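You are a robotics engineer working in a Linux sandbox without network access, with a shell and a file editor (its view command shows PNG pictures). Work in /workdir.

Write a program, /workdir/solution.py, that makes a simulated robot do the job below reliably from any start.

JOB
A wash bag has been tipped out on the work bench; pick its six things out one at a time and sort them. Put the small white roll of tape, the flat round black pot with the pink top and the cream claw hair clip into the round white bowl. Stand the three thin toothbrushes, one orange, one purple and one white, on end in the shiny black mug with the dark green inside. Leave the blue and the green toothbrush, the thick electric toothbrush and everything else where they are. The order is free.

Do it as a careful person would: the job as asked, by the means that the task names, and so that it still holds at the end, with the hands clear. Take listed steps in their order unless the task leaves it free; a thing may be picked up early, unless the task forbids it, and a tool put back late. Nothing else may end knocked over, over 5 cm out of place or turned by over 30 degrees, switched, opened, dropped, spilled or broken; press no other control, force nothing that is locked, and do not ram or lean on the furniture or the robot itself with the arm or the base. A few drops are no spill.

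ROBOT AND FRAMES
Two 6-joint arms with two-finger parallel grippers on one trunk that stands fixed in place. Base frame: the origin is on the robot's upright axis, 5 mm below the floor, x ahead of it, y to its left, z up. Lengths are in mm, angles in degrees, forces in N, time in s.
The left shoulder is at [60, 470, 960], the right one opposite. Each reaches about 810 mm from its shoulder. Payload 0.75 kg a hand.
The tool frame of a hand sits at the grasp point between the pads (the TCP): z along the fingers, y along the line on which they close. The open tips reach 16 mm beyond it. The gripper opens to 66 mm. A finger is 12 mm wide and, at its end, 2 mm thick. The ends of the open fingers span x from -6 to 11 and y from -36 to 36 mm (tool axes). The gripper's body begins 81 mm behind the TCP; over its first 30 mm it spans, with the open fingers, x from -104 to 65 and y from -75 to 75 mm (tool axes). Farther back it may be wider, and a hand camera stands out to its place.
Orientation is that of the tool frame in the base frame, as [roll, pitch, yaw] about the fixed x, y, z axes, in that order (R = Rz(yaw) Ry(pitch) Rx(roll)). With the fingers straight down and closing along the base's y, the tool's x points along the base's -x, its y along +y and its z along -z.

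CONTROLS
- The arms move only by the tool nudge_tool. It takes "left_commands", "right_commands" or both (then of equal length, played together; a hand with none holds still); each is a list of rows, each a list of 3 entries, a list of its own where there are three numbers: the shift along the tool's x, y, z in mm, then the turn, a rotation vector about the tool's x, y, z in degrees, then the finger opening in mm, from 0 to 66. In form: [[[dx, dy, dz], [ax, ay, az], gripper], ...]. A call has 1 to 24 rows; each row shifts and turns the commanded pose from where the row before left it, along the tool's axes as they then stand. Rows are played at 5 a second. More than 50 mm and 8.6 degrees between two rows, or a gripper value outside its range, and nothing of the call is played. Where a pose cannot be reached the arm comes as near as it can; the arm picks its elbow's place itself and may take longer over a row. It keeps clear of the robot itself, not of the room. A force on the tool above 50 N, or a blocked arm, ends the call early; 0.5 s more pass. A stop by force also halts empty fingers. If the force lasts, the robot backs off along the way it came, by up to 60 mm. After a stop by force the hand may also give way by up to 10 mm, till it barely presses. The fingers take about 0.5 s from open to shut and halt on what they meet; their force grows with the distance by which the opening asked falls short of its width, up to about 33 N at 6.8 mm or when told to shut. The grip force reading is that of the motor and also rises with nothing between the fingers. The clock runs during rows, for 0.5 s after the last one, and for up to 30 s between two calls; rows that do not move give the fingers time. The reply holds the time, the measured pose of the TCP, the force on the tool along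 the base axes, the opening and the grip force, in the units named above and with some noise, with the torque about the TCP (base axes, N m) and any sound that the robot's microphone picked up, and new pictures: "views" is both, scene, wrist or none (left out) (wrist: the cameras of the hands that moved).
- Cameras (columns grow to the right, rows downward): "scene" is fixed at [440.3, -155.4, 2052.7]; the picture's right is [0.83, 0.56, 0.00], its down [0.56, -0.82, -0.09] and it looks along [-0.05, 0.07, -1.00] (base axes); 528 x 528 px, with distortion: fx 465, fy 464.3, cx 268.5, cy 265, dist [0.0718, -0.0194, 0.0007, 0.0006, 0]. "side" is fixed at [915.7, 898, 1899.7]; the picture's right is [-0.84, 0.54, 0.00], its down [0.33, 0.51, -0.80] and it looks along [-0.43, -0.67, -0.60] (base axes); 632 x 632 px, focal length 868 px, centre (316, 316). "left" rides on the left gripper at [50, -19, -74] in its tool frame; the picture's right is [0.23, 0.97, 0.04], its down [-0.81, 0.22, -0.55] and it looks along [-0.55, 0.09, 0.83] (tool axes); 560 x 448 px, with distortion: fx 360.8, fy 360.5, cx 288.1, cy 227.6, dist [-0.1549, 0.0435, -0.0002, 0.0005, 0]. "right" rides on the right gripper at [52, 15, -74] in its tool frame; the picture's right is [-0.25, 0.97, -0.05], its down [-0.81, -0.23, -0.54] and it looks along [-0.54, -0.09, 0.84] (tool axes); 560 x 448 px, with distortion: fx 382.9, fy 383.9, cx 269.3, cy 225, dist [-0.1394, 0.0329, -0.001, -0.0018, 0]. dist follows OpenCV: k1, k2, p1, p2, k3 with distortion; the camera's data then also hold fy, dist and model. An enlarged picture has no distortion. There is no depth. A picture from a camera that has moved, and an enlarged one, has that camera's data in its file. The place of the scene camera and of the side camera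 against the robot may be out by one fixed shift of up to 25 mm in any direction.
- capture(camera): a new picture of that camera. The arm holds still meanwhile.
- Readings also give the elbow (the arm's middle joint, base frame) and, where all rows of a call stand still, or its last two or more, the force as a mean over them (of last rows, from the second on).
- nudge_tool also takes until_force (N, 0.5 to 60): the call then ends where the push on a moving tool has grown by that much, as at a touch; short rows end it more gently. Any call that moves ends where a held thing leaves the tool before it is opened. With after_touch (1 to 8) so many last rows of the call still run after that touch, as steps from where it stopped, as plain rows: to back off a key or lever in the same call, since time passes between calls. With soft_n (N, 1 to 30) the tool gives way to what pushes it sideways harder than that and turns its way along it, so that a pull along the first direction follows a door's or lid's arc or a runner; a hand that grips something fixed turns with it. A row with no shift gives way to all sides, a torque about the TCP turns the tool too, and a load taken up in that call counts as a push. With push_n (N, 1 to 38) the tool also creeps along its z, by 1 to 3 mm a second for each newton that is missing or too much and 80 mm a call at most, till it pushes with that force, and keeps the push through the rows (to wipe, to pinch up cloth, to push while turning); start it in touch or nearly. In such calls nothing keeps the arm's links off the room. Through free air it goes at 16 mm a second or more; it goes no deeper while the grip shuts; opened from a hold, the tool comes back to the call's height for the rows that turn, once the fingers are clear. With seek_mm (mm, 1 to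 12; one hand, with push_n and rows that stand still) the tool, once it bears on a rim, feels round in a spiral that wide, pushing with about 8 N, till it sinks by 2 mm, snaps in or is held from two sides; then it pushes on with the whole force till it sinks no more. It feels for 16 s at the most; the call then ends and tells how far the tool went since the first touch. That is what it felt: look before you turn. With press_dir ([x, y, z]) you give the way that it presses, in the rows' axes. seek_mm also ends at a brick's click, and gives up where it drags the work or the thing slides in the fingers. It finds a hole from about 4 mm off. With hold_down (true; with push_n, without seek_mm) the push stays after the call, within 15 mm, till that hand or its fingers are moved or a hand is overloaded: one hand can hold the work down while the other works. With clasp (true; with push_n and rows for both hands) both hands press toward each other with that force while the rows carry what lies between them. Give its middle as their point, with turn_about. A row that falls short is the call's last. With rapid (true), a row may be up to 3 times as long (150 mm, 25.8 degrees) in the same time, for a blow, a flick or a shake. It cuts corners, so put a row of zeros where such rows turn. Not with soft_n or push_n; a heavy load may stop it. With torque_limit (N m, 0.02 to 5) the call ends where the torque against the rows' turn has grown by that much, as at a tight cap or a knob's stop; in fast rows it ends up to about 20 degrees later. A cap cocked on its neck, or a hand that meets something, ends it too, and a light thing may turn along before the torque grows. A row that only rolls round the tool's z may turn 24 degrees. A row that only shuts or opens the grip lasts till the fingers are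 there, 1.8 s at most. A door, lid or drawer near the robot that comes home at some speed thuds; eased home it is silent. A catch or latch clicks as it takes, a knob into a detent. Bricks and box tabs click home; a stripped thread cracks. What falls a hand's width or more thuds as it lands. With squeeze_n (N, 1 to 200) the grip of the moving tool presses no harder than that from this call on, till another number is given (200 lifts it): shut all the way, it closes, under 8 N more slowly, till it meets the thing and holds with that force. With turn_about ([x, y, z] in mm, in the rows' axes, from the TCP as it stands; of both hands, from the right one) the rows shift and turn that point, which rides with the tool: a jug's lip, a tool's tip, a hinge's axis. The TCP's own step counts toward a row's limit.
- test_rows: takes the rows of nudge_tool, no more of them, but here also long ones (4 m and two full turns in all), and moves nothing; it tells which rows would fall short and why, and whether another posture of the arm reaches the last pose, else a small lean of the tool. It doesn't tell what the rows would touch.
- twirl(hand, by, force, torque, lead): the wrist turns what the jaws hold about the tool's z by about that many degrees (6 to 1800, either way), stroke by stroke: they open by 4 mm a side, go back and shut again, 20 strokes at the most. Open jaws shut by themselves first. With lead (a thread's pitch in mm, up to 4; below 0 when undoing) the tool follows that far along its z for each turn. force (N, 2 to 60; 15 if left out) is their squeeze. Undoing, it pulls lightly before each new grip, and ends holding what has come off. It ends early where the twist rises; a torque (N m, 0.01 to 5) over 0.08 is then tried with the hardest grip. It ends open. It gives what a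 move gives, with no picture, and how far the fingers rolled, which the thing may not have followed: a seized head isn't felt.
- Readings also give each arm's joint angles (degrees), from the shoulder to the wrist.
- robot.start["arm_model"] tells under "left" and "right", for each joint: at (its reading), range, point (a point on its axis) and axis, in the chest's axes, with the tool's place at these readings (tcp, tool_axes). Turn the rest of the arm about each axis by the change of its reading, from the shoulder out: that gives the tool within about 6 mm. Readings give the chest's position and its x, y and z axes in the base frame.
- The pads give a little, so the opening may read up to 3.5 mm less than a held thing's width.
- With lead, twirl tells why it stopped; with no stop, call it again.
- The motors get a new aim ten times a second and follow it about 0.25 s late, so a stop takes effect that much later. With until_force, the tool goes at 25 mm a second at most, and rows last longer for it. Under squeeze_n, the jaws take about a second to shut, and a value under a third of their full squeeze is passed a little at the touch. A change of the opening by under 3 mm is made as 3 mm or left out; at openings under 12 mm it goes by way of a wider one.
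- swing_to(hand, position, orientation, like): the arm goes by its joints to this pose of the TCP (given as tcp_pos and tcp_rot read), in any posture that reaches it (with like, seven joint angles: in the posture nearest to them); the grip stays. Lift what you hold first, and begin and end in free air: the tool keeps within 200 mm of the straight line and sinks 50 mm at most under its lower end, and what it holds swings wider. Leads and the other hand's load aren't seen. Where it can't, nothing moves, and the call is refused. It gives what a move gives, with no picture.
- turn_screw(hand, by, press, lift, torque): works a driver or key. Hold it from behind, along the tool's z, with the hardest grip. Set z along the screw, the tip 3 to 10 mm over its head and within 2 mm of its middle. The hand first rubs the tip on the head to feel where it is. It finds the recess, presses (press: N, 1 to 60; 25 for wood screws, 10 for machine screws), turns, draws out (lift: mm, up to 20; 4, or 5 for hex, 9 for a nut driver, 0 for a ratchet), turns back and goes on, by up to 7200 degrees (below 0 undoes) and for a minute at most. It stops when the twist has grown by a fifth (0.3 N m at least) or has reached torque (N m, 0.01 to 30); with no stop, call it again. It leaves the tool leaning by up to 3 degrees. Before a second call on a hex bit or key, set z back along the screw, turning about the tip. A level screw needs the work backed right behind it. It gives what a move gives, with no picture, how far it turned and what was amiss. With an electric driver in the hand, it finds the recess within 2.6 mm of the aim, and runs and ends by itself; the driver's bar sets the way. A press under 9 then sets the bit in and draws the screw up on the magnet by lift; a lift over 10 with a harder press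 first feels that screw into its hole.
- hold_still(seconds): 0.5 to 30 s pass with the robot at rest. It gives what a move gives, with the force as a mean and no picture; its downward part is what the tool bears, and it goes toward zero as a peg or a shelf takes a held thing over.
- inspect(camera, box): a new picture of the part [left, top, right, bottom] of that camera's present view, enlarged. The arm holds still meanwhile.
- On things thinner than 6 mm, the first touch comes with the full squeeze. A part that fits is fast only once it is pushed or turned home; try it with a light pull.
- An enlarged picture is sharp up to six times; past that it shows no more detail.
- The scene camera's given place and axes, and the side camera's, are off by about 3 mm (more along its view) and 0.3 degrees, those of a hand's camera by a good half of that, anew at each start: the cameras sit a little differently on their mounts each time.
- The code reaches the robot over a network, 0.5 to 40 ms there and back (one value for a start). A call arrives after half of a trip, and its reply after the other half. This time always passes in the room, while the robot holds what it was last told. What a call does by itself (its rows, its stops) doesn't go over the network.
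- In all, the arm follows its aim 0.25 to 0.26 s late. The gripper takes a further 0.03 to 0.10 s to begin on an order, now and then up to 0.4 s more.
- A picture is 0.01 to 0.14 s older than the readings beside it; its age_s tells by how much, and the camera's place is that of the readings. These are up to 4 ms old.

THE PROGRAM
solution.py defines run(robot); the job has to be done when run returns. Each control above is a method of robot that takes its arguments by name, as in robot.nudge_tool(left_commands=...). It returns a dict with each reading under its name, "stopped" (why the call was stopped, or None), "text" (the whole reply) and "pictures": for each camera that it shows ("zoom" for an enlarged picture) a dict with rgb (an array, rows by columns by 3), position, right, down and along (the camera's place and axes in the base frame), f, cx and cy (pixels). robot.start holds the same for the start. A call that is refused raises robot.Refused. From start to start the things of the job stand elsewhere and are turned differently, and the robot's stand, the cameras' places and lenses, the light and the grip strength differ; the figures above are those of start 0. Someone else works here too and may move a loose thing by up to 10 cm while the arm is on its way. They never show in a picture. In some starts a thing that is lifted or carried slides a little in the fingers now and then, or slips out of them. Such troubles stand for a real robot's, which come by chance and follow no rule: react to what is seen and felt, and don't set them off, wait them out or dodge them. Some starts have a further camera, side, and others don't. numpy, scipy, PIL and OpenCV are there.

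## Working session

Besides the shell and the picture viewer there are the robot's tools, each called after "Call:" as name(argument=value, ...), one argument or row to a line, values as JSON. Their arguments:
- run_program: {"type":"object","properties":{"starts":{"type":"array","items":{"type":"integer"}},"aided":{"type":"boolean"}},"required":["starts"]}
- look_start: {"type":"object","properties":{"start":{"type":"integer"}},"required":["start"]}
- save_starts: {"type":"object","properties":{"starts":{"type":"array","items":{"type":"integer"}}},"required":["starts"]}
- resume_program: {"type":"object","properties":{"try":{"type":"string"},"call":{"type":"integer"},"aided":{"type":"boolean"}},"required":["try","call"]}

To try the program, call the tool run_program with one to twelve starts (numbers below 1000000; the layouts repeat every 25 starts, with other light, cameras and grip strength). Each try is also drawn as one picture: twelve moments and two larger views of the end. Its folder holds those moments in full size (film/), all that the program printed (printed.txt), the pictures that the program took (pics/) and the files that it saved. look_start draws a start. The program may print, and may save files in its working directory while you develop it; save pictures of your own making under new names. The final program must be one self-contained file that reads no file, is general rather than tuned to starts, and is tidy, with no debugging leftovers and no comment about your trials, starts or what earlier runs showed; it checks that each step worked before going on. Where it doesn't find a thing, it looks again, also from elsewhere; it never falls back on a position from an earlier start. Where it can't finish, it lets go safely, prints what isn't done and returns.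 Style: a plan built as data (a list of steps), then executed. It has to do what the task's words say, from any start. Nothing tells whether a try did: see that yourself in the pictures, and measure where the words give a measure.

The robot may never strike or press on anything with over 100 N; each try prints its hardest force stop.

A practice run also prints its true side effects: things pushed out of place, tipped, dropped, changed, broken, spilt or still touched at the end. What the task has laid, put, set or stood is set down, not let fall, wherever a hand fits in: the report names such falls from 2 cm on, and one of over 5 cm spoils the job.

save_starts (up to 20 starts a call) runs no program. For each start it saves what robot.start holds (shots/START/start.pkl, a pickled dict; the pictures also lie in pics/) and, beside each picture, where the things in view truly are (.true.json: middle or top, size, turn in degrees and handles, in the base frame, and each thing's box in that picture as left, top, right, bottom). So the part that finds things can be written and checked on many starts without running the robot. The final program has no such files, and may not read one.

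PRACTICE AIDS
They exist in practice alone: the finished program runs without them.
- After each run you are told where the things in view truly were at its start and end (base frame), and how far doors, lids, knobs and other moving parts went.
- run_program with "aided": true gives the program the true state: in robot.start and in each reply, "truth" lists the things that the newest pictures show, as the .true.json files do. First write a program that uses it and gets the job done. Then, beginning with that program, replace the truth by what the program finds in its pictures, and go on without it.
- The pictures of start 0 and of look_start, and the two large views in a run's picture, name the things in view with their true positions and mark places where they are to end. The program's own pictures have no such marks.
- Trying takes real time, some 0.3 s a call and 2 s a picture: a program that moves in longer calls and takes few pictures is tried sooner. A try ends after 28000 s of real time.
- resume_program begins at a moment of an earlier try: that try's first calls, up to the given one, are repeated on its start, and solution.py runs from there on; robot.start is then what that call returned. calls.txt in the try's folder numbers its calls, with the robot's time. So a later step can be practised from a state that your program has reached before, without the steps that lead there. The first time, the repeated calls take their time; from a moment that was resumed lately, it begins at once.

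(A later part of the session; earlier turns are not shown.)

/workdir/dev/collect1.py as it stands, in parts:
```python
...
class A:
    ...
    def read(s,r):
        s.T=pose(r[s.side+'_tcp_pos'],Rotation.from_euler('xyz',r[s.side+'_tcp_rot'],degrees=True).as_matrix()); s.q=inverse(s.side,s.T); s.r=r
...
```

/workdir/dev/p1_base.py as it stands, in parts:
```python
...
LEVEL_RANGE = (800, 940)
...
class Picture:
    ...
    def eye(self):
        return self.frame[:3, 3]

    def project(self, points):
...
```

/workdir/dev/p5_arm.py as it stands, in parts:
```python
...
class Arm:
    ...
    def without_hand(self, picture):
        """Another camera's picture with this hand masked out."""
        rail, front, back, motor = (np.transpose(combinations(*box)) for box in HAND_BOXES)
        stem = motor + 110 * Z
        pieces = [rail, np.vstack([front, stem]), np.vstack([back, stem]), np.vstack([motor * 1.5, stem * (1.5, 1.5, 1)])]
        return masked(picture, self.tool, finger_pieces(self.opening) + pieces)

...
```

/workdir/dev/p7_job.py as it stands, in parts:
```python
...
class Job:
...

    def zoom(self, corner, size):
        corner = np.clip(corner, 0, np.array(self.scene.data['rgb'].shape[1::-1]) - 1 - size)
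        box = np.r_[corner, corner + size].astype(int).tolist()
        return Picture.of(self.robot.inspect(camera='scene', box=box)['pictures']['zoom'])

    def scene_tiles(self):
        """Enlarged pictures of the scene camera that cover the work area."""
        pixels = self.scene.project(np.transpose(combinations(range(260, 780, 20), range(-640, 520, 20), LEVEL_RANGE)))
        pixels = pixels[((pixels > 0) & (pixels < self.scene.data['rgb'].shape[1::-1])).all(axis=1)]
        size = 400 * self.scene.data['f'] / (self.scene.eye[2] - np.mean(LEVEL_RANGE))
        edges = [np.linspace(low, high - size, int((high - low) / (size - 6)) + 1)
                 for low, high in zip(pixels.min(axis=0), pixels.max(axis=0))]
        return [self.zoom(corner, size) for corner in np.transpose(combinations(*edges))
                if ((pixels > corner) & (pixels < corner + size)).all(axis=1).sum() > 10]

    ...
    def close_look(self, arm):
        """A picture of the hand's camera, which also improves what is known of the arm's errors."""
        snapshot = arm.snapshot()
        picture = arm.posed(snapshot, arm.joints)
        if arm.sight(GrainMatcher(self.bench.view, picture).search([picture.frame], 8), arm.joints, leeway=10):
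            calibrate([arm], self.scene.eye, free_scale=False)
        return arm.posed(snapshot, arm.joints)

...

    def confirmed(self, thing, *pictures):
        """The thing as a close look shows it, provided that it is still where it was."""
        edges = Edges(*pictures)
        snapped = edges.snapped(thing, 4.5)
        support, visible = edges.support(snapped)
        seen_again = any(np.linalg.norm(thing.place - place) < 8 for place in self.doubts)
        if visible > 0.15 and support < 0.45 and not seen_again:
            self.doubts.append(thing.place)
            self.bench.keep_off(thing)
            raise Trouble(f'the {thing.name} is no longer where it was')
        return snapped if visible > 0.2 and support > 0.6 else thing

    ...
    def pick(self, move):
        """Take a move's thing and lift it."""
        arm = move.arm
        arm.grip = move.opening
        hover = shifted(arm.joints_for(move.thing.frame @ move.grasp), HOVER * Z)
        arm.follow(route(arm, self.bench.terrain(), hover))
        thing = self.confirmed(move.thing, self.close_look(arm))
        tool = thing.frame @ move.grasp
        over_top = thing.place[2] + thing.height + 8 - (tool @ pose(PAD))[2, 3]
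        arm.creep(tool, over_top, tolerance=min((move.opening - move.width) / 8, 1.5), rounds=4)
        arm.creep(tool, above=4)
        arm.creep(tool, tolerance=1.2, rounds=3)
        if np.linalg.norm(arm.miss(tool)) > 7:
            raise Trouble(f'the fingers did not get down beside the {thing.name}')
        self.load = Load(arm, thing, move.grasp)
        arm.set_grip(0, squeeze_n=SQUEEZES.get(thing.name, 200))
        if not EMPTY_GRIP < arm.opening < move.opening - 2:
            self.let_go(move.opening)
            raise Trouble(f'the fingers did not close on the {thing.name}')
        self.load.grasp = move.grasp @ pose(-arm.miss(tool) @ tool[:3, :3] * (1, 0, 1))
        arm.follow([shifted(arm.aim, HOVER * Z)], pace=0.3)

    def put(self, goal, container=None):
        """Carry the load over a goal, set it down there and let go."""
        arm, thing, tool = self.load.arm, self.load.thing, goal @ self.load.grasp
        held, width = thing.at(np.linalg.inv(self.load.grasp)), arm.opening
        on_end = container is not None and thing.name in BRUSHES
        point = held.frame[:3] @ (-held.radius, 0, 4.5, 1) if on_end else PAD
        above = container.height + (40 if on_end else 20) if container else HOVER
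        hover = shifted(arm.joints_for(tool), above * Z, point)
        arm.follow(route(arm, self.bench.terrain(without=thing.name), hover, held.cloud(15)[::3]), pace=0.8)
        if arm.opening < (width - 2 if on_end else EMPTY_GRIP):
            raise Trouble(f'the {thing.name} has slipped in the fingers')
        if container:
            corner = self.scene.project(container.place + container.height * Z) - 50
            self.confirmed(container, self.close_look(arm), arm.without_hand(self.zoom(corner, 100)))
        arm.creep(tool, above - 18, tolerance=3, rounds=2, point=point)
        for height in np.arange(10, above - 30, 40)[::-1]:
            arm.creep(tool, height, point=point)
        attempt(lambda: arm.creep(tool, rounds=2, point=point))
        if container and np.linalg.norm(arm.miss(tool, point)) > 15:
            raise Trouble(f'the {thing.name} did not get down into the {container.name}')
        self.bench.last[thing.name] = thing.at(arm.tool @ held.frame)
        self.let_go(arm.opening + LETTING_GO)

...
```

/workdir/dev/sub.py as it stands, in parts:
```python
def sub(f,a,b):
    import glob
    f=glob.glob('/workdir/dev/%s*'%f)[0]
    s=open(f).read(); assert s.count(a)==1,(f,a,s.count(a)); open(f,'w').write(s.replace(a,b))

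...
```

```bash
cd /workdir && cat dev/p1_*.py dev/p2_*.py
```

```text
from dataclasses import astuple, dataclass, replace

import cv2
import numpy as np
from scipy.ndimage import binary_fill_holes, map_coordinates, maximum
from scipy.optimize import least_squares, minimize
from scipy.spatial.transform import Rotation

# ------------------------------------------------------------------ geometry
# Poses are 4x4 matrices in mm; most helpers also take stacks of them.

X, Y, Z = np.eye(3)


def pose(position=(0, 0, 0), rotation=np.eye(3)):
    position, rotation = np.asarray(position, float), np.asarray(rotation, float)
    out = np.zeros(np.broadcast_shapes(position.shape[:-1], rotation.shape[:-2]) + (4, 4))
    out[..., :3, :3], out[..., :3, 3], out[..., 3, 3] = rotation, position, 1
    return out


def turn(axis, degrees):
    """Pure rotation(s) about a unit axis."""
    angle, cross = np.radians(degrees)[..., None, None], np.cross(np.eye(3), axis)
    return pose(rotation=np.eye(3) + np.sin(angle) * cross + (1 - np.cos(angle)) * (cross @ cross))


def apply(frame, points):
    return points @ np.swapaxes(frame[..., :3, :3], -1, -2) + frame[..., None, :3, 3]


def difference(new, old):
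    """Shift (mm) and rotation vector (rad) from one pose to another, in base axes."""
    rotation = Rotation.from_matrix(new[..., :3, :3] @ np.swapaxes(old[..., :3, :3], -1, -2))
    return np.concatenate([new[..., :3, 3] - old[..., :3, 3], rotation.as_rotvec()], axis=-1)


def displaced(frame, change):
    return pose(frame[:3, 3] + change[:3], Rotation.from_rotvec(change[3:]).as_matrix() @ frame[:3, :3])


def combinations(*values):
    """Every combination of the given values, as one flat array per argument."""
    return [grid.ravel() for grid in np.meshgrid(*values, indexing='ij')]


def ramp(value, zero, one):
    return np.clip((value - zero) / (one - zero), 0, 1)


def climb(score, steps):
    """The offsets near zero at which a score is highest, searched with the given first steps."""
    simplex = np.vstack([np.zeros(len(steps)), np.eye(len(steps))])
    options = {'initial_simplex': simplex, 'xatol': 0.05, 'fatol': np.inf, 'maxfev': 300}
    return minimize(lambda x: -score(x * steps), simplex[0], method='Nelder-Mead', options=options).x * steps


def circle(radius, z=0.0, count=48):
    angle = np.linspace(0, 2 * np.pi, count, endpoint=False)
    return np.c_[radius * np.cos(angle), radius * np.sin(angle), np.full(count, z)]


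# ---------------------------------------------------------------- kinematics
# Joints (degrees): waist, shoulder, elbow, forearm roll, wrist pitch, wrist roll.

SHOULDERS = {'left': np.array([60.0, 470, 960]), 'right': np.array([60.0, -470, 960])}
UPPER_ARM, FOREARM, HAND, UPPER_ARM_BEND = 305.85, 300.0, 199.7, 11.23
PAD = np.array([2.4, 0, 12])  # where the fingertips pinch, in the tool frame
JOINT_AXES = (Z, Y, Y, Z, Y, Z)
LINK_LENGTHS = (0, UPPER_ARM, FOREARM, 0, HAND, 0)
JOINT_LOW = np.array([-100, -60, 38, -120, 15, -168])
JOINT_HIGH = np.array([100, 66, 160, 120, 118, 168])


def link_frames(shoulder, joints):
    """The frame at the far end of each link; the last is the tool's."""
    angles = np.asarray(joints, float) + [0, UPPER_ARM_BEND, -UPPER_ARM_BEND, 0, 0, 0]
    frames = [pose(shoulder)]
    for i, (axis, length) in enumerate(zip(JOINT_AXES, LINK_LENGTHS)):
        frames.append(frames[-1] @ turn(axis, angles[..., i]) @ pose(length * Z))
    return frames[1:]


def forward(shoulder, joints):
    return link_frames(shoulder, joints)[-1]


def inverse(shoulder, tool):
    """Joints for tool pose(s), elbow up and wrist bent forward; NaN where out of reach."""
    wrist = tool[..., :3, 3] - HAND * tool[..., :3, 2] - shoulder
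    span = np.linalg.norm(wrist, axis=-1)
    with np.errstate(invalid='ignore'):
        rise = np.arccos((UPPER_ARM ** 2 + span ** 2 - FOREARM ** 2) / (2 * UPPER_ARM * span))
        fold = np.arccos((span ** 2 - UPPER_ARM ** 2 - FOREARM ** 2) / (2 * UPPER_ARM * FOREARM))
    waist = np.degrees(np.arctan2(wrist[..., 1], wrist[..., 0]))
    lean = np.degrees(np.arctan2(np.hypot(wrist[..., 0], wrist[..., 1]), wrist[..., 2]) - rise)
    forearm = turn(Z, waist) @ turn(Y, np.nan_to_num(lean + np.degrees(fold)))
    rest = np.swapaxes(forearm, -1, -2) @ tool
    return np.stack([waist, lean - UPPER_ARM_BEND, np.degrees(fold) + UPPER_ARM_BEND,
                     np.degrees(np.arctan2(rest[..., 1, 2], rest[..., 0, 2])),
                     np.degrees(np.arccos(np.clip(rest[..., 2, 2], -1, 1))),
                     np.degrees(np.arctan2(rest[..., 2, 1], -rest[..., 2, 0]))], axis=-1)


def shifted(joints, shift, point=PAD):
    """Joints that shift a point of the tool frame.

    The elbow sticks and would make the shoulder reverse, so it stays nearly still and the tool is
    allowed to nod a little instead.
    """
    def frame(angles):
        return forward(np.zeros(3), angles) @ pose(point)

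    target = pose(shift) @ frame(joints)
    weights = np.array([1, 1, 1, 5, 5, 5])
    reluctance = np.diag([0.003, 0.003, 0.5, 0.003, 0.003, 0.003])
    result = np.array(joints, float)
    for _ in range(5):
        slope = 100 * difference(frame(result + np.eye(6) / 100), frame(result)) * weights
        miss = np.r_[difference(target, frame(result)) * weights, reluctance @ (joints - result)]
        result += np.linalg.lstsq(np.vstack([slope.T, reluctance]), miss, rcond=None)[0]
    return result


# ------------------------------------------------------------------- cameras

WORK_AREA = ((190, -660), (790, 540))
EDGE_RANGE = (200, 420)
LEVEL_RANGE = (800, 940)


@dataclass
class Picture:
    """A picture with its lens data and its camera's pose (x right, y down, z along the view)."""
    data: dict
    frame: np.ndarray
    hidden: np.ndarray = None

    @classmethod
    def of(cls, data):
        axes = Rotation.from_matrix(np.array([data['right'], data['down'], data['along']]).T)
        return cls(data, pose(data['position'], axes.as_matrix()))

    @property
    def eye(self):
        return self.frame[:3, 3]

    def project(self, points):
        local = (points - self.eye).astype(np.float32) @ self.frame[:3, :3].astype(np.float32)
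        depth = np.maximum(local[..., 2], 1)
        x, y = local[..., 0] / depth, local[..., 1] / depth
        r2 = np.minimum(x * x + y * y, 1.8)
        if self.data.get('dist') is not None:
            k1, k2, p1, p2, k3 = map(float, self.data['dist'])
            gain = 1 + r2 * (k1 + r2 * (k2 + r2 * k3))
            x, y = (x * gain + 2 * p1 * x * y + p2 * (r2 + 2 * x * x),
                    y * gain + 2 * p2 * x * y + p1 * (r2 + 2 * y * y))
        pixels = np.stack([self.data['cx'] - 0.5 + self.data['f'] * x,
                           self.data['cy'] - 0.5 + self.data.get('fy', self.data['f']) * y], axis=-1)
        return pixels.astype(np.float32)

    def cells(self, points):
        """Fractional row and column at which points in space appear."""
        return self.project(points)[..., ::-1]

    def colours_at(self, points):
        """Colours at a 2-D array of points, and which of the points are in view."""
        pixels, rgb = self.project(points), self.data['rgb']
        column, row = pixels[..., 0], pixels[..., 1]
        seen = (column >= 0) & (row >= 0) & (column <= rgb.shape[1] - 1) & (row <= rgb.shape[0] - 1)
        if self.hidden is not None:
            seen &= cv2.remap(self.hidden, pixels, None, cv2.INTER_NEAREST) == 0
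        return cv2.remap(rgb, pixels, None, cv2.INTER_LINEAR, borderMode=cv2.BORDER_REPLICATE), seen



def blur(image, sigma):
    """Gaussian blur; wide ones are done on a shrunken copy."""
    image = np.asarray(image, np.float32)
    shrink = int(sigma // 3)
    if shrink < 2:
        return cv2.GaussianBlur(image, (0, 0), sigma)
    small = cv2.resize(image, None, fx=1 / shrink, fy=1 / shrink, interpolation=cv2.INTER_AREA)
    return cv2.resize(cv2.GaussianBlur(small, (0, 0), sigma / shrink), image.shape[1::-1])


def local_mean(image, mask, sigma):
    """Blur that takes in the masked cells only; it fades to zero far from them."""
    weight = mask.astype(np.float32).reshape(mask.shape + (1,) * (image.ndim - 2))
    return blur(image * weight, sigma) / np.maximum(blur(mask, sigma).reshape(weight.shape), 0.02)


def shrunk(mask, cells):
    kernel = cv2.getStructuringElement(cv2.MORPH_ELLIPSE, (2 * cells + 1,) * 2)
    return cv2.erode(mask.astype(np.uint8), kernel) > 0


def grown(mask, cells):
    return ~shrunk(~mask, cells)


def paint(canvas, corners, value):
    """Fill the convex hull of some (row, column) points."""
    hull = cv2.convexHull(np.round(corners.reshape(-1, 2)[:, ::-1].clip(-2000, 3000) * 16).astype(np.int32))
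    cv2.fillConvexPoly(canvas, hull, value, shift=4)


class TopView:
    """Pictures from one eye laid flat on the bench top: rows run along x, columns along y."""

    def __init__(self, pictures, level, area, cell=1.0):
        self.eye, self.level, self.cell = pictures[0].eye, level, cell
        self.corner = np.array(area[0], float)
        x, y = np.meshgrid(*(np.arange(low, high, cell) for low, high in zip(*area)), indexing='ij')
        self.points = np.stack([x, y, np.full(x.shape, level)], axis=-1)
        self.logs = np.zeros(self.points.shape, np.float32)
        self.seen = np.zeros(x.shape, bool)
        for picture in pictures:
            colours, seen = picture.colours_at(self.points)
            logs = np.log(colours.astype(np.float32) + 8)
            shared = seen & self.seen
            if shared.sum() > 100:
                logs += np.median((self.logs - logs)[shared], axis=0)
            np.copyto(self.logs, logs, where=seen[..., None])
            self.seen |= seen

    def cells(self, points):
        """Fractional row and column at which points in space appear."""
        stretch = (self.eye[2] - self.level) / np.maximum(self.eye[2] - points[..., 2:], 1)
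        return (self.eye[:2] + (points[..., :2] - self.eye[:2]) * stretch - self.corner) / self.cell

    def point(self, cell, height):
        """The point at a height above the bench that appears at a cell."""
        flat = self.corner + np.asarray(cell) * self.cell
        return np.r_[flat + (self.eye[:2] - flat) * height / (self.eye[2] - self.level), self.level + height]

    def sample(self, layer, points):
        """A layer's values where the points appear; zero outside the view."""
        return map_coordinates(layer, np.moveaxis(self.cells(points), -1, 0), np.float32, order=1)

    def grain(self, wood, size=1):
        """The wood's pattern at a scale of some cells, with the light and the contrast evened out."""
        light = self.logs.mean(axis=-1)
        band = (local_mean(light, wood, 0.9 * size) - local_mean(light, wood, 3.5 * size)) * wood
        return band / np.sqrt(local_mean(band ** 2, wood, 10 * size) + 0.004 ** 2)


class BenchView(TopView):
    """A top view in which the bench, its bare wood and the colours of the things are told apart.

    Colours are taken relative to the wood nearby, which cancels the light's tint and strength.
    """

    def __init__(self, pictures, level, bench=None):
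        super().__init__(pictures, level, WORK_AREA)
        logs = local_mean(self.logs, self.seen, 0.7)
        rough = blur(np.abs(logs - local_mean(logs, self.seen, 2)).max(axis=-1) * self.seen, 1.5)
        tone = logs @ np.array([[1, -1, 0], [0, 1, -1], [1 / 3] * 3], np.float32).T
        likely = self.seen & (self.points[..., 0] > EDGE_RANGE[1]) & (np.abs(self.points[..., 1]) < 500)
        smooth = self.seen & (rough < 0.015 + 2.5 * np.median(rough[likely]))
        tone -= np.median(tone[likely][::7], axis=0)
        self.bench = self.beyond_edge(ramp(self.unlike_wood(tone), 2.0, 1.0)) if bench is None else bench
        for tolerance, reach in ((1.4, 60), (1.0, 25)):
            wood = smooth & self.bench & (self.unlike_wood(tone) < tolerance)
            tone -= local_mean(tone, shrunk(wood, 2), reach)
        self.wood = smooth & self.bench & (self.unlike_wood(tone) < 1.2)
        red, yellow, light = np.moveaxis(tone, -1, 0)
        warmth, hue = 0.55 * red + 0.83 * yellow, 0.83 * red - 0.55 * yellow
        self.colours = {
            'white': ramp(warmth, -0.08, -0.24) * ramp(warmth, -0.85, -0.65) * ramp(np.abs(hue), 0.3, 0.18)
            * ramp(light, -0.3, 0.0),
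            'bristle': ramp(red, -0.05, -0.17) * ramp(yellow, -0.05, -0.2),
            'cream': ramp(red, -0.02, -0.11) * ramp(yellow, 0.15, 0.0) * ramp(warmth, -0.6, -0.4)
            * ramp(light, -0.3, 0.0),
            'orange': ramp(red, 0.03, 0.14) * ramp(yellow, 0.08, 0.28) * ramp(light, -0.9, -0.6),
            'purple': ramp(yellow, -0.15, -0.5) * ramp(hue, 0.1, 0.3) * ramp(red, 0.6, 0.4),
            'pink': ramp(red, 0.35, 0.7) * ramp(yellow, -0.15, -0.4),
            'yellow': ramp(yellow, 0.1, 0.25) * ramp(red, -0.35, -0.2),
            'dark': ramp(light, -0.4, -0.9) * ramp(warmth, 0.1, -0.05) * ramp(np.abs(yellow + 0.2), 0.6, 0.4),
            'grey': ramp(light, 0.25, -0.05) * ramp(red, -0.5, -0.35) * ramp(warmth, 0.0, -0.1),
        }
        handles = np.maximum(self.colours['orange'], self.colours['purple'])
        self.ground = np.maximum((self.unlike_wood(tone) < 1.5) | ~self.bench, handles)
        self.grains = {cell: self.grain(self.wood, cell) for cell in (1, 2)}

    @staticmethod
    def unlike_wood(tone):
        """About one at the limit of what grain and shadows do to the wood's tone."""
        spread = np.array([[0.5, 0.87, 0], [0.87, -0.5, 0], [0, 0, 1]]) / [[0.14], [0.065], [0.75]]
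        return np.linalg.norm(tone @ spread.T.astype(np.float32), axis=-1)

    def beyond_edge(self, woody):
        """The cells beyond the straight line that best parts the floor from the wood."""
        woody, inner = blur(woody, 3), shrunk(self.seen, 8)
        step = np.gradient(woody, axis=0) * inner
        offset, slope = combinations(np.arange(*EDGE_RANGE, 2), np.arange(-0.35, 0.35, 0.005))
        y = np.arange(-600, 600, 20)
        lines = np.stack(np.broadcast_arrays(offset[:, None] + slope[:, None] * y, y, self.level), axis=-1)
        best = self.sample(step, lines).sum(axis=1).argmax()
        return self.points[..., 0] > offset[best] + slope[best] * self.points[..., 1]
```

```bash
cd /workdir && cat dev/p3_*.py dev/p4_*.py
```

```text
# -------------------------------------------------------------------- things

@dataclass(frozen=True)
class Hold:
    """Where a thing may be pinched: at which x, with the tips how high, and with how much play a side."""
    x: float
    tip: float
    width: float
    play: float
    cost: float = 0.0


@dataclass(frozen=True)
class Shape:
    """A thing lying on one of its faces, with the origin in the middle of its underside.

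    The pieces are (colour, corners); each is convex and spans two outlines with equally many corners.
    Round shapes have no yaws to tell apart.
    """
    pieces: list
    holds: tuple = ()
    yaws: range = ()


def drum(lower, upper):
    """A round piece between two (radius, height) rings."""
    return np.array([circle(*lower), circle(*upper)])


def bar(*ends):
    """A piece along x between two (x, half width, bottom, top) sections."""
    return np.array([[[x, y, z] for y in np.linspace(-half, half, 5) for z in (low, high)]
                     for x, half, low, high in ends])


def rib(x, half, *ends):
    """A 4 mm thick strip across x between two (y, z) points."""
    along = np.subtract(*ends)
    across = 2 * np.array([0, along[1], -along[0]]) / np.linalg.norm(along)
    return np.array([[np.r_[x + dx, end] + side * across for dx in (-half, 0, half) for side in (-1, 1)]
                     for end in ends])


def tipped(pieces, roll):
    """The same pieces rolled onto another face."""
    corners = apply(turn(X, roll), np.vstack([piece.reshape(-1, 3) for _, piece in pieces]))
    frame = pose(-corners.min(axis=0) - np.ptp(corners, axis=0) * (0.5, 0.5, 0)) @ turn(X, roll)
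    return [(colour, apply(frame, piece)) for colour, piece in pieces]


def pot_shapes():
    body, top, holds = ('dark', drum((27.5, 0), (27.5, 17))), drum((0, 18.7), (22.5, 18.7)), (Hold(0, 3, 55, 7),)
    return [Shape([body, ('pink', top)], holds), Shape([body, (None, top)], holds)]


def tape_shapes():
    roll, core = ('white', drum((21, 0), (20.5, 16.5))), ('grey', drum((0, 16.5), (10, 16.5)))
    return [Shape([roll, core], (Hold(0, 4, 42, 7), Hold(0, 8, 42, 7, 1))),
            Shape(tipped([roll], 90), (Hold(0, 18, 16.5, 9),), range(0, 180, 15))]


def brush_shapes(colour):
    """The head points along x. The holds with little play are for brushes that lie close together."""
    sections = [(-92, 4, 1, 8), (-39, 7, 0, 9.5), (20, 6, 0, 9), (58, 2.7, 1, 6)]
    head = bar((60, 6, 0, 6), (92, 6, 0, 6)), bar((65, 5, 5, 15), (92, 5, 5, 15))
    pieces = [(colour, bar(*ends)) for ends in zip(sections, sections[1:])] + [('bristle', piece) for piece in head]
    holds = (Hold(-22, 2, 13.5, 6.5, 0.6), Hold(5, 2, 12.5, 6.5, 0.1), Hold(20, 2, 12, 6.5), Hold(32, 2, 10, 6.5, 0.4),
             Hold(-60, 2, 11.5, 4, 3), Hold(20, 2, 12, 3.5, 1.2), Hold(48, 1, 7, 4, 2.5))
    return [Shape(pieces, holds, range(0, 360, 6))]


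def clip_shapes():
    half = [rib(0, 27, (1.2, 23), (5.8, 23)), rib(0, 14, (4, 24), (12, 37))]
    for x in (-20.5, -5, 11, 26.5):
        half += [rib(x, 2, (4, 23), (17, 13)), rib(x, 2, (17, 13), (-7, 2))]
    pieces = [('cream', piece * (side, side, 1)) for piece in half for side in (-1, 1)]
    return [Shape(pieces, (Hold(0, 24, 26, 13),), range(0, 180, 15)),
            Shape(tipped(pieces, 101), (Hold(0, 6, 39, 8),), range(0, 360, 15))]


BRUSHES = ('orange toothbrush', 'purple toothbrush', 'white toothbrush')
# The first shape of each thing is its usual one.
SHAPES = {
    'bowl': [Shape([('white', drum((46, 0), (75, 61.5)))])],
    'mug': [Shape([(None, drum((39, 0), (46.5, 100))), ('dark', drum((45, 100), (46.5, 100)))])],
    'pot': pot_shapes(),
    'tape': tape_shapes(),
    **{name: brush_shapes(name.split()[0]) for name in BRUSHES},
    'clip': clip_shapes(),
}
SCALE_RANGE = (0.82, 1.22)
FLOOR = 4  # height of the bowl's and the mug's floor


@dataclass
class Thing:
    name: str
    shape: Shape
    frame: np.ndarray
    scale: float = 1.0

    @property
    def place(self):
        return self.frame[:3, 3]

    @property
    def radius(self):
        return self.scale * max(piece[..., 0].max() for _, piece in self.shape.pieces)

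    @property
    def height(self):
        return self.scale * max(piece[..., 2].max() for _, piece in self.shape.pieces)

    @property
    def colours(self):
        return {colour for colour, _ in self.shape.pieces if colour}

    def pieces(self):
        return [(colour, apply(self.frame, piece * self.scale)) for colour, piece in self.shape.pieces]

    def cloud(self, spacing=2):
        """Points along the edges of the pieces."""
        return np.vstack([np.linspace(*piece, int(np.abs(piece[1] - piece[0]).max() / spacing) + 2).reshape(-1, 3)
                          for _, piece in self.pieces()])

    def at(self, frame):
        return replace(self, frame=frame)

    def nudged(self, dx, dy, yaw=0.0, growth=0.0):
        frame = displaced(self.frame, np.array([dx, dy, 0, 0, 0, np.radians(yaw)]))
        return replace(self, frame=frame, scale=float(np.clip(self.scale + growth, *SCALE_RANGE)))


def resting(thing, level, others):
    """A round thing raised and tilted so that it rests as low as it can on a level and the others."""
    foot = np.r_[thing.place[:2], level]
    support = np.vstack([circle(thing.radius)] + [other.cloud() - foot for other in others])
    support = support[np.hypot(*support[:, :2].T) < thing.radius + 1]
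    slopes = np.transpose(combinations(*[np.linspace(-0.4, 0.4, 17)] * 2))
    heights = np.max(support[:, 2] - slopes @ support[:, :2].T, axis=1)
    best = np.argmin(heights + np.linalg.norm(slopes, axis=1))
    return thing.at(displaced(pose(foot), np.r_[heights[best] * Z, slopes[best, 1], -slopes[best, 0], 0]))


def standing(brush, mug, heading, back, aside, gap, spin):
    """Poses of a brush that stands in the mug and leans toward a heading, up to a gap from the rim.

    Its foot is set back and aside from the middle of the floor, and it is spun about itself.
    """
    reach = back + np.sqrt(np.maximum((mug.radius - 8 - gap) ** 2 - np.square(aside), 0))
    lean = np.degrees(np.arctan2(reach, mug.height - FLOOR))
    foot = pose(mug.place + FLOOR * Z) @ turn(Z, heading) @ pose(np.stack([-back, aside, 0 * back], axis=-1))
    return foot @ turn(Y, lean - 90) @ turn(X, spin) @ pose((brush.radius, 0, -4.5))


# ------------------------------------------------------------ finding things

GOOD_LIKENESS, POOR_LIKENESS = 0.65, 0.45


def silhouette(view, thing, margin=0):
    """Where a thing shows in a view: the first cell of a window, and a mask for each colour."""
    pieces = [(colour, view.cells(piece.reshape(-1, 3))) for colour, piece in thing.pieces()]
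    corners = np.vstack([cells for _, cells in pieces]).clip(-200, 1400)
    first = np.floor(corners.min(axis=0)).astype(int) - margin
    canvas = np.zeros(np.ceil(corners.max(axis=0)).astype(int) + margin + 1 - first, np.uint8)
    labels = {}
    for colour, cells in pieces:
        paint(canvas, cells - first, labels.setdefault(colour, len(labels) + 1))
    return first, {colour: canvas == label for colour, label in labels.items()}


def window(layer, first, shape):
    """A part of a layer, with zeros where it sticks out."""
    shift = np.float32([[1, 0, -first[1]], [0, 1, -first[0]]])
    return cv2.warpAffine(layer, shift, shape[::-1], flags=cv2.INTER_NEAREST)


def covered(view, things):
    canvas = np.zeros(view.seen.shape, np.uint8)
    for thing in things:
        for _, piece in thing.pieces():
            paint(canvas, view.cells(piece), 1)
    return canvas > 0


def contrast_kernel(mask):
    """Weights that compare a layer's mean on a mask with its mean just around it."""
    halo = grown(mask, 8) & ~binary_fill_holes(grown(mask, 1))
    return (mask / max(mask.sum(), 1) - halo / max(halo.sum(), 1)).astype(np.float32)


class Finder:
    """Looks for things by their colours, in those cells of a bench view that aren't taken."""

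    def __init__(self, view, taken):
        self.view, self.free = view, (view.bench & view.seen & ~taken).astype(np.float32)

    def likeness(self, thing):
        """From zero to one: how well a thing's colours show at its pose, and how freely it lies there."""
        first, masks = silhouette(self.view, thing, margin=15)
        whole = np.any(list(masks.values()), axis=0)
        free = window(self.free, first, whole.shape)
        shares = [np.sum(window(self.view.colours[colour], first, whole.shape) * free * contrast_kernel(mask))
                  / max(free[mask].mean(), 0.7) for colour, mask in masks.items() if colour]
        ground = window(self.view.ground, first, whole.shape)[grown(whole, 14) & ~grown(whole, 6)].mean()
        usual = 1 if thing.shape is SHAPES[thing.name][0] else 0.85
        return usual * np.prod(np.maximum(shares, 0)) ** (1 / len(shares)) * ramp(ground, -0.2, 0.6)

    def cover(self, thing, toll=0.35):
        """The area of its own colours that a thing covers, less a toll on all its area."""
        first, masks = silhouette(self.view, thing)
        return sum((window(self.view.colours[colour], first, mask.shape)[mask] - toll)
                   @ window(self.free, first, mask.shape)[mask] for colour, mask in masks.items() if colour)

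    def fitted(self, thing):
        """The thing shifted, turned and sized to cover its colours best; with its likeness first."""
        for _ in range(2):
            thing = thing.nudged(*climb(lambda change: self.cover(thing.nudged(*change)), np.array([3, 3, 4, 0.05])))
        return self.likeness(thing), thing

    def candidates(self, name, shape, count=4):
        """The likeliest rough poses of a thing anywhere on the bench."""
        def halved(image):
            return cv2.resize(image, None, fx=0.5, fy=0.5, interpolation=cv2.INTER_AREA)

        model = Thing(name, shape, pose(np.r_[self.view.eye[:2], self.view.level]))
        trials = [model.nudged(0, 0, yaw) for yaw in shape.yaws]
        trials = trials or [model.nudged(0, 0, 0, growth) for growth in (-0.1, 0, 0.1)]
        layers = {colour: halved(self.view.colours[colour] * self.free) for colour in model.colours}
        scores = []
        for trial in trials:
            shares = [cv2.filter2D(layers[colour], -1, 4 * halved(contrast_kernel(mask)))
                      for colour, mask in silhouette(self.view, trial, margin=9)[1].items() if colour]
            scores.append(np.prod(np.maximum(shares, 0), axis=0))
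        best, which = np.max(scores, axis=0) ** (1 / len(layers)), np.argmax(scores, axis=0)
        for _ in range(count):
            cell = np.unravel_index(best.argmax(), best.shape)
            if best[cell] > 0.2:
                place = self.view.point(np.multiply(cell, 2), model.height)
                yield trials[which[cell]].nudged(*(place - model.place)[:2])
            cv2.circle(best, (int(cell[1]), int(cell[0])), 12, 0, -1)

    def find(self, name, last, lenient):
        """A thing on the bench, where it last was or else anywhere; None if nothing is enough like it.

        A lenient search also takes a poor likeness, and a thing that lies on an unusual face.
        """
        if last:
            yaw = np.degrees(np.arctan2(last.frame[1, 0], last.frame[0, 0]))
            score, thing = self.fitted(last.at(pose(np.r_[last.place[:2], self.view.level]) @ turn(Z, yaw)))
            if score > GOOD_LIKENESS:
                return thing
        shapes, least = (SHAPES[name], POOR_LIKENESS) if lenient else (SHAPES[name][:1], GOOD_LIKENESS)
        fits = [self.fitted(guess) for shape in shapes for guess in self.candidates(name, shape)]
        return max(fits + [(least, None)], key=lambda fit: fit[0])[1]

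    def in_mug(self, brush, mug):
        """A brush as it leans in the mug."""
        stances = combinations(range(0, 360, 8), (0, 16, 30), (-16, -8, 0, 8, 16))
        return max(map(brush.at, standing(brush, mug, *stances, gap=0, spin=0)), key=lambda one: self.cover(one, 0.15))


def new_area(views, containers):
    """The area (mm2) in and just around a container's mouth that has changed between two views."""
    radius = int(containers[0].radius * 1.12) + (20 if containers[0].name == 'mug' else -15)
    old, new = (blur(window(view.logs, view.cells(container.place + container.height * Z) - radius, (2 * radius,) * 2), 1)
                for view, container in zip(views, containers))
    new -= np.median((views[1].logs - views[0].logs)[views[0].wood][::9], axis=0)
    nearby = np.ones((7, 7))
    change = np.maximum(new - cv2.dilate(old, nearby), cv2.erode(old, nearby) - new).max(axis=-1)
    return np.sum((change > 0.12) & (np.hypot(*(np.indices(change.shape) - radius)) < radius))


class Edges:
    """Tells how much of a thing's outline runs along edges in some pictures, whatever the colours."""

    def __init__(self, *pictures):
        self.layers = []
        for picture in pictures:
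            slopes = np.gradient(blur(np.log(picture.data['rgb'] + 8.0), 1.0), axis=(0, 1))
            seen = shrunk(picture.hidden == 0, 3).astype(np.float32)
            self.layers.append((picture, seen, [np.ascontiguousarray(slope) for slope in slopes]))

    def support(self, thing):
        """The share of the visible outline that lies on edges, and the share that is visible."""
        thing = replace(thing, shape=Shape([piece for piece in thing.shape.pieces if piece[0]]))
        backed = shown = 1e-6
        for picture, seen, slopes in self.layers:
            first, masks = silhouette(picture, thing, margin=4)
            normal = np.gradient(blur(np.any(list(masks.values()), axis=0), 0.8))
            length = np.hypot(*normal)
            on = length > 0.1
            visible = length[on] * window(seen, first, on.shape)[on] / (length.sum() + 1)
            across = sum(window(slope, first, on.shape)[on] * (part[on] / length[on])[:, None]
                         for slope, part in zip(slopes, normal))
            strength = np.square(across).sum(axis=-1)
            backed, shown = backed + visible @ (strength / (strength + 0.03 ** 2)), shown + visible.sum()
        return backed / shown, shown

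    def snapped(self, thing, reach):
        """The thing shifted by up to about that reach onto the edges."""
        def score(shift):
            return self.support(thing.nudged(*shift))[0] - 0.1 * np.sum(np.square(shift)) / reach ** 2

        steps = np.arange(-reach, reach + 0.1, 1.5)
        rough = max(np.transpose(combinations(steps, steps)), key=score)
        return thing.nudged(*(rough + climb(lambda change: score(rough + change), np.ones(2))))


# ------------------------------------------------------- where the hands are
# The readings are off by millimetres and degrees, and the scene camera by more. All places are
# therefore kept as the scene camera sees them, and a hand finds itself there by the wood's grain.

# The edges of a fingertip as the hand's camera sees them; y counts from the finger's inner face.
FINGERTIP_OUTLINE = np.array([[-8.3, 1.5, 0], [-2.6, 0, 16], [7.4, 0, 16], [7.4, 1.6, 16], [10.2, 9.6, 0]])
# Sections of a finger: z, lowest x, highest x, inner y, outer y.
FINGER_SECTIONS = np.array([[16, -2.6, 7.4, 0, 1.6], [0, -8.3, 10.2, 1, 9.6], [-33, -22, 17, 3, 25],
                            [-55, -32, 28, 4, 29]])
ERROR_SPREAD = np.array([0.8, 0.3, 0.3, 2.5, 2, 2, 12, 12, 14])  # six joints, then the shoulder's place
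SIGHTING_SPREAD = np.r_[1, 1, 1, np.radians([0.2] * 3)]
GOOD_MATCH = 0.55


def both_fingers(points, opening):
    return np.array([(points + opening / 2 * Y) * (1, side, 1) for side in (-1, 1)])


def mount_error(pictures, opening):
    """How far a hand's camera sits from its given place, from the fingertips in pictures in the tool frame."""
    def contrast(errors, lights, width):
        pixels = pictures[0].project(edges - np.asarray(errors)[..., None, None, None, :])
        along = pixels[..., -1:, :, :, :] - pixels[..., :1, :, :, :]
        outward = along[..., ::-1] * [[[-1, 1]], [[1, -1]]] / np.linalg.norm(along, axis=-1, keepdims=True)
        outside, inside = (np.moveaxis(pixels + reach * outward, -1, 0)[::-1] for reach in (width, -width))
        steps = [map_coordinates(light, outside, order=1) - map_coordinates(light, inside, order=1)
                 for light in lights]
        return np.mean(np.tanh(np.divide(steps, 80)) * (2, 1, 0.3, 2), axis=(0, -1, -2, -3))

    corners = both_fingers(FINGERTIP_OUTLINE, opening)
    edges = np.linspace(corners[:, :-1], corners[:, 1:], 12)[1:-1]
    soft, sharp = ([blur(picture.data['rgb'].mean(axis=-1), sigma) for picture in pictures] for sigma in (1.5, 0.8))
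    trials = np.transpose(combinations(np.arange(-6, 7.0), np.arange(-6, 7.0), np.arange(-10, 11.0)))
    rough = trials[contrast(trials, soft, 3).argmax()]
    return rough + climb(lambda change: contrast(rough + change, sharp, 1.2), np.full(3, 0.7))


def finger_pieces(opening):
    """Points that span each finger, with a margin, in the tool frame."""
    corners = np.array([[[x, y, z] for x in (x0 - 2, x1 + 2) for y in (y0 - 2, y1 + 2)]
                        for z, x0, x1, y0, y1 in FINGER_SECTIONS])
    return list(both_fingers(np.linspace(corners[:-1], corners[1:], 12).reshape(-1, 3), opening))


def masked(picture, tool, pieces):
    """A picture with the pixels marked that some convex pieces of a tool hide."""
    hidden = np.zeros(picture.data['rgb'].shape[:2], np.uint8)
    for piece in pieces:
        paint(hidden, picture.cells(apply(tool, piece)), 1)
    return replace(picture, hidden=hidden)


class GrainMatcher:
    """Finds the pose from which a hand's picture shows the same wood grain as the bench view."""

    def __init__(self, bench, picture):
        self.bench, self.picture = bench, picture
        points = bench.points[::8, ::8]
        near = np.linalg.norm(points - picture.eye, axis=-1) < 120 + 1.4 * (picture.eye[2] - bench.level)
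        points = points[picture.colours_at(points)[1] & near & bench.wood[::8, ::8]][:, :2]
        self.area = (points.min(axis=0) - 16, points.max(axis=0) + 16) if len(points) > 30 else None

    def hand_grain(self, frame, cell):
        view = TopView([replace(self.picture, frame=frame)], self.bench.level, self.area, cell)
        logs = blur(view.logs, 0.8)
        slope = np.hypot(cv2.Sobel(logs, -1, 1, 0), cv2.Sobel(logs, -1, 0, 1)).mean(axis=-1) / 8
        smooth = shrunk(view.seen & (slope < 0.05), 3 - cell)
        return view, view.grain(smooth, 1), smooth

    def bench_grain(self, cell, margin=0):
        first = (self.area[0] - self.bench.corner).astype(int) - margin * cell
        shape = tuple((self.area[1] - self.area[0]).astype(int) + 2 * margin * cell)
        return [np.ascontiguousarray(window(layer, first, shape)[::cell, ::cell])
                for layer in (self.bench.grains[cell], self.bench.wood.astype(np.float32))]

    def slid(self, frame, reach):
        """The level shift of a pose, within reach, that matches best; with its score."""
        margin = int(reach // 2)
        _, grain, smooth = self.hand_grain(frame, 2)
        wanted, wood = self.bench_grain(2, margin)
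        overlap = cv2.matchTemplate(wood, smooth.astype(np.float32), cv2.TM_CCORR)
        scores = cv2.matchTemplate(wanted, grain, cv2.TM_CCORR) / np.sqrt(np.abs(overlap) + 50)
        shift = 2 * (np.array(np.unravel_index(scores.argmax(), scores.shape)) - margin)
        return scores.max(), displaced(frame, np.r_[shift, 0, 0, 0, 0])

    def refined(self, frame, cell, rounds):
        """The pose improved on all six axes by Gauss-Newton steps; with its correlation first."""
        wanted, wood = self.bench_grain(cell)
        for _ in range(rounds):
            view, grain, smooth = self.hand_grain(frame, cell)
            used = shrunk(smooth & (wood > 0), 1)
            if used.sum() * cell ** 2 < 1500:
                return 0.0, frame
            slope = np.stack([g[used] for g in np.gradient((grain + wanted) / 2, cell)], axis=-1)
            rays = view.points[used] - view.eye
            slope = np.c_[slope, -np.sum(slope * rays[:, :2], axis=1) / rays[:, 2]]
            slope = np.c_[slope, np.cross(rays, slope)]
            miss = (grain - wanted)[used]
            weighted = slope.T / (1 + miss ** 2)
            curvature = weighted @ slope + np.diag([0.01] * 3 + [100] * 3)
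            step = 1.6 * np.linalg.solve(curvature, weighted @ miss)
            frame = displaced(frame, step)
            if np.abs(step[:3]).max() < 0.04 * cell:
                break
        return np.corrcoef(grain[used], wanted[used])[0, 1], frame

    def search(self, guesses, reach):
        """The best match near any of the guessed poses."""
        if self.area is None:
            return 0.0, guesses[0]
        starts = sorted((self.slid(guess, reach) for guess in guesses), key=lambda start: -start[0])
        best = max((self.refined(frame, 2, 20) for _, frame in starts[:4]), key=lambda match: match[0])
        best = self.refined(self.slid(best[1], 12)[1], 2, 20)
        return self.refined(best[1], 1, 12)


def calibrate(arms, eye, free_scale):
    """Fit each arm's joint offsets and shoulder shift to its sightings.

    A wrong bench level scales all that the scene camera sees about its eye. With free_scale that
    factor is fitted too, taken out of the sightings and returned.
    """
    def rescaled(tools, unknowns):
        return pose(eye + (tools[:, :3, 3] - eye) * (1 + unknowns[-1] * scale_spread), tools[:, :3, :3])

    def misses(unknowns):
        parts = [unknowns]
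        for arm, errors in zip(arms, unknowns[:-1].reshape(-1, 9) * ERROR_SPREAD):
            joints, tools = map(np.array, zip(*arm.sightings))
            expected = forward(SHOULDERS[arm.side] + errors[6:], joints + errors[:6])
            miss = difference(rescaled(tools, unknowns), expected) / SIGHTING_SPREAD
            parts.append(np.ravel(miss / (1 + np.square(miss).sum(axis=1, keepdims=True) / 12) ** 0.3))
        return np.concatenate(parts)

    arms, scale_spread = [arm for arm in arms if arm.sightings], 0.1 * free_scale
    unknowns = least_squares(misses, np.r_[np.ravel([arm.errors / ERROR_SPREAD for arm in arms]), 0]).x
    for arm, errors in zip(arms, unknowns[:-1].reshape(-1, 9) * ERROR_SPREAD):
        joints, tools = map(np.array, zip(*arm.sightings))
        arm.errors, arm.sightings = errors, list(zip(joints, rescaled(tools, unknowns)))
    return 1 + unknowns[-1] * scale_spread
```

```bash
cd /workdir && cat dev/debug.py dev/an.py dev/common.py dev/build.sh dev/sub.py
```

```text
# ---- DEBUG (dev builds only)
import pickle as _pk, time as _tm, traceback as _tb
np.set_printoptions(suppress=True, precision=1, linewidth=220)
_LOG = []; _TXT = []; _CLK = [0, 0]
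def _say(*a): _TXT.append('[%d %.0fs] ' % (_CLK[1], _CLK[0]) + ' '.join(str(x) for x in a))
def _wrap(owner, name, after):
    get = (lambda: owner[name]) if isinstance(owner, dict) else (lambda: getattr(owner, name))
    try: f = get()
    except (KeyError, AttributeError): return
    def g(*a, **k):
        t = _tm.process_time(); r = f(*a, **k)
        try: after(r, _tm.process_time() - t, *a, **k)
        except Exception: _say('hook failed', name, _tb.format_exc()[-300:])
        return r
    owner.__setitem__(name, g) if isinstance(owner, dict) else setattr(owner, name, g)
def _slim(r):
    r = dict(r)
    r['pictures'] = {k: {**p, 'rgb': cv2.imencode('.png', np.ascontiguousarray(p['rgb']))[1]} for k, p in (r.get('pictures') or {}).items()}
    return r
class _Spy:
    def __init__(s, robot): s._r = robot; s.start = robot.start; s.Refused = robot.Refused; _LOG.append(('start', {}, _slim(robot.start)))
    def __getattr__(s, name):
        def f(**k):
            r = getattr(s._r, name)(**k); _CLK[0] = r.get('clock', _CLK[0]); _CLK[1] += 1
            _LOG.append((name, k, _slim(r)))
            if r.get('stopped'): _say('STOPPED', r['stopped'])
            for l in r['text'].splitlines():
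                if 'sound' in l.lower() or 'heard' in l.lower(): _say('SOUND', l[:200])
            return r
        return f
def _yaw(t): return round(float(np.degrees(np.arctan2(t.frame[1, 0], t.frame[0, 0]))))
_G = globals()
_wrap(Arm, 'sight', lambda r, t, s, m, j, **k: _say('sight', s.side, r, '%.2f' % m[0], difference(m[1] @ np.linalg.inv(s.mount), s.tool_at(j)) * np.r_[1, 1, 1, [57.3] * 3]))
_wrap(Job, 'get_bearings', lambda r, t, s: _say('bearings %.1fs level %.1f' % (t, s.bench.view.level), [(len(a.sightings), a.errors) for a in s.arms]))
def _tdump(x): return (x.name, [sh is x.shape for sh in SHAPES[x.name]].index(True), x.frame, x.scale)
def _upd(r, t, s, *a):
    _say('view %.1fs' % t, ' '.join('%s%s%s%s/%d' % (x.name[:4], '*' * (x.name in s.stored), '~' * _tdump(x)[1], (x.place - s.view.level * Z).round().astype(int).tolist(), _yaw(x)) for x in s.things()).replace(', ', ','))
    _LOG[-1][2]['things'] = [_tdump(x) for x in s.things()]; _LOG[-1][2]['level'] = s.view.level
_wrap(Bench, 'update', _upd)
_wrap(_G, 'new_area', lambda r, t, v, c: _say('  new_area', c[0].name, r))
_wrap(_G, 'choose_move', lambda m, t, th, *a: m and _say('MOVE', th.name, m.arm.side, 'final' if m.container else 'relay', 'cost %.1f %.1fs' % (m.cost, t), 'grasp', (m.grasp @ pose(PAD))[:3, 3], m.grasp[:3, 2].round(2).tolist(), 'open %.0f' % m.opening, 'q', m.arm.joints_for(th.frame @ m.grasp).round(), m.arm.joints_for(m.goal @ m.grasp).round(), 'goal', m.goal[:3, 3].round()))
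_wrap(Arm, 'creep', lambda r, t, s, tool, above=0, point=PAD, **k: _say('  creep', round(above), 'miss', s.miss(tool, point) + above * Z, 'turn', np.degrees(difference(tool, s.tool)[3:])))
_wrap(Arm, 'set_grip', lambda r, t, s, o, **k: _say('  grip', round(o), '->', s.opening))
_wrap(Edges, 'snapped', lambda r, t, s, th, *a: _say('  snapped', th.name, r.place - th.place, '%.2f vis %.2f' % s.support(r), 'was %.2f' % s.support(th)[0]))
_JOB = []
_wrap(Job, '__init__', lambda r, t, s, *a: _JOB.append(s))
def _snap(r, t, s):
    l = _JOB[0].load
    _LOG[-1][2]['state'] = dict(side=s.side, tool=s.tool, mount=s.mount, load=l and (_tdump(l.thing), l.grasp))
_wrap(Arm, 'snapshot', _snap)
_PEEK = True
def _peek(r, t, s, w, **k):
    if _PEEK and _JOB[0].load and len(w) == 3: s.snapshot()
_wrap(Arm, 'follow', _peek)
_wrap(Arm, 'set_grip', lambda r, t, s, o, **k: _PEEK and k and s.snapshot())
_print = print
def print(*a): _say('PRINT', *a); _print(*a)
_run = run
def run(robot):
    try: _run(_Spy(robot))
    except Exception: _say(_tb.format_exc()); raise
    finally:
        _say('cpu %.0f' % _tm.process_time())
        open('debug.txt', 'w').write('\n'.join(_TXT) + '\n'); _pk.dump(_LOG, open('log.pkl', 'wb'))
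# an.py RUN.. : per move summary with in-hand error against truth
exec(open('/workdir/dev/common.py').read())
TN={'bowl':'washing bowl','mug':'tooth mug','pot':'gel pot','tape':'tape roll','clip':'hair clip'}
def mk(d): return Thing(d[0],SHAPES[d[0]][d[1]],d[2],d[3])
f=lambda a:','.join('%.0f'%x for x in a)
for run in sys.argv[1:]:
  for d in sorted(glob.glob(f'/workdir/runs/{run}*')):
    log=pickle.load(open(d+'/log.pkl','rb')); ev=[]
    for l in open(d+'/debug.txt'):
        m=re.match(r'\[(\d+) \d+s\] +(.*)',l)
        if m: ev.append((int(m.group(1)),m.group(2)))
        else: print(l.rstrip())
    off=None
    for i,(n,k,r) in enumerate(log):
        st=r.get('state')
        if st and st['load'] and r.get('truth') and not log[i-1][2].get('state'):
            th=mk(st['load'][0]); fr=st['tool']@np.linalg.inv(st['load'][1]); c=fr[:3]@[0,0,th.height/2,1]
            T=[t for t in r['truth'] if t['name']==TN.get(th.name,'toothbrush')]
            if not T: continue
            t=min(T,key=lambda t:np.linalg.norm(t['centre']-c))
            if 'squeeze_n' in log[i-1][1]: off=t['centre']-c
            else: ev.append((i,'H[%s]'%f(t['centre']-c-off)+' t%.0f'%(t['tilt']-np.degrees(np.arccos(fr[2,2])))))
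    print('\n==',d[-11:],end='')
    for i,e in sorted(ev,key=lambda e:e[0]):
        w=e.replace(' toothbrush','').split()
        vec=[np.array(x.replace(',',' ').split(),float) for x in re.findall(r'\[([-\d., e]+)\]',e)] if w[0] in('MOVE','creep','snapped','sight') else []
        if w[0]=='MOVE': print('\n%d %s %s %s %s x%.0f o%s'%(i,w[1][:4],w[2][0],w[3][0].upper(),w[5],vec[0][0],w[w.index('open')+1]),end=' ')
        elif w[0]=='creep':
            if np.linalg.norm(vec[0])>(3.5 if w[1]=='0' else 7): print('c%s[%s]'%(w[1],f(vec[0])),end=' ')
        elif w[0]=='snapped': print('s%.0f/%s/%s'%(np.linalg.norm(vec[0]),w[-5][1:],w[-3]),end=' ')
        elif w[0]=='grip' and w[1]=='0': print('g'+w[3],end=' ')
        elif w[0]=='sight':
            if w[2]=='False' and float(w[3])>0.55: print('rej',end=' ')
        elif w[0]=='new_area': print('new'+w[2],end=' ')
        elif w[0][0] in 'HPS': print(e[:70],end=' ')
        elif w[0]=='bearings': print(' sightings',re.findall(r'\((\d), array',e),end='')
        elif w[0]=='view' and '~' in e: print('ODD',re.findall(r'\w+\*?~',e),end=' ')
print()
import sys,pickle,glob,time,json
sys.path.insert(0,'/workdir/dev')
from mont import mont
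for _f in sorted(glob.glob('/workdir/dev/p[0-9]_*.py')): exec(compile(open(_f).read(),_f,'exec'))
np.set_printoptions(suppress=True,precision=1,linewidth=200)
RUNS=[f'/workdir/runs/006_start{r}' for r in (1,2,6,13,16,20,24,36)]
def load(run):
    log=pickle.load(open(run+'/log.pkl','rb'))
    tiles=[Picture.of(r['pictures']['zoom']) for k,h,r in log if k=='zoom']
    zb=[t for t in log[0][2]['truth'] if t['name']=='toothbrush'][0]['foot_top_z'][0]
    return log,tiles,zb
def bgr(v): return np.clip(np.exp(v.logs)-8,0,255).astype(np.uint8)[...,::-1].copy()
def rpose(r,h): return pose(r[h+'_tcp_pos'],Rotation.from_euler('xyz',r[h+'_tcp_rot'],degrees=True).as_matrix())
def loadlog(run):
    log=pickle.load(open(f'/workdir/runs/{run}/log.pkl','rb'))
    for n,k,r in log:
        for p in r['pictures'].values(): p['rgb']=cv2.imdecode(p['rgb'],1)
    return log
import re
def surveys(log):
    out=[];cur=[]
    for i,(n,k,r) in enumerate(log+[('x',0,0)]):
        if n=='inspect': cur.append(r)
        else:
            if len(cur)>2: out.append((i,cur))
            cur=[]
    return out
def truths(replies):
    out={}
    for r in replies:
        for t in r.get('truth') or []: out[(t['name'],tuple(t.get('centre',())))]=t
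    return list(out.values())
#!/bin/sh
# build.sh [debug]
cd /workdir; cat dev/p[0-9]_*.py > solution.py
if [ "$1" = debug ]; then cat dev/debug.py >> solution.py; fi
python3 -m py_compile solution.py && wc -l solution.py; rm -rf __pycache__
def sub(f,a,b):
    import glob
    f=glob.glob('/workdir/dev/%s*'%f)[0]
    s=open(f).read(); assert s.count(a)==1,(f,a,s.count(a)); open(f,'w').write(s.replace(a,b))

def between(f,a,b,new):
    import glob
    f=glob.glob('/workdir/dev/%s*'%f)[0]; s=open(f).read(); i=s.index(a); j=s.index(b,i) if b else len(s); open(f,'w').write(s[:i]+new+s[j:])
```

```bash
cd /workdir && cat > /tmp/e.py <<'EOF'
exec(open('dev/sub.py').read())
sub('p7','''    def confirmed(self, thing, *pictures):
        """The thing as a close look shows it, provided that it is still where it was."""''','''    def confirmed(self, thing, pictures, least):
        """The thing as a close look shows it, provided that enough of its outline is still where it was."""''')
sub('p7','support < 0.45 and not seen_again','support < least and not seen_again')
sub('p7','self.confirmed(move.thing, self.close_look(arm))','self.confirmed(move.thing, [self.close_look(arm)], least=0.45)')
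sub('p7','''            corner = self.scene.project(container.place + container.height * Z) - 50
            self.confirmed(container, self.close_look(arm), arm.without_hand(self.zoom(corner, 100)))
''','''            size = self.pixels_for(300)
            overhead = self.zoom(self.scene.project(container.place + container.height * Z) - size / 2, size)
            self.confirmed(container, [self.close_look(arm), arm.without_hand(overhead)], least=0.68)
''')
sub('p7','''        size = 400 * self.scene.data['f'] / (self.scene.eye[2] - np.mean(LEVEL_RANGE))
''','''        size = self.pixels_for(400)
''')
sub('p7','''    def zoom(self, corner, size):''','''    def pixels_for(self, length):
        """About how many of the scene camera's pixels a length on the bench spans."""
        return length * self.scene.data['f'] / (self.scene.eye[2] - np.mean(LEVEL_RANGE))

    def zoom(self, corner, size):''')
EOF
python3 /tmp/e.py && sh dev/build.sh debug
```

```text
1500 solution.py
```

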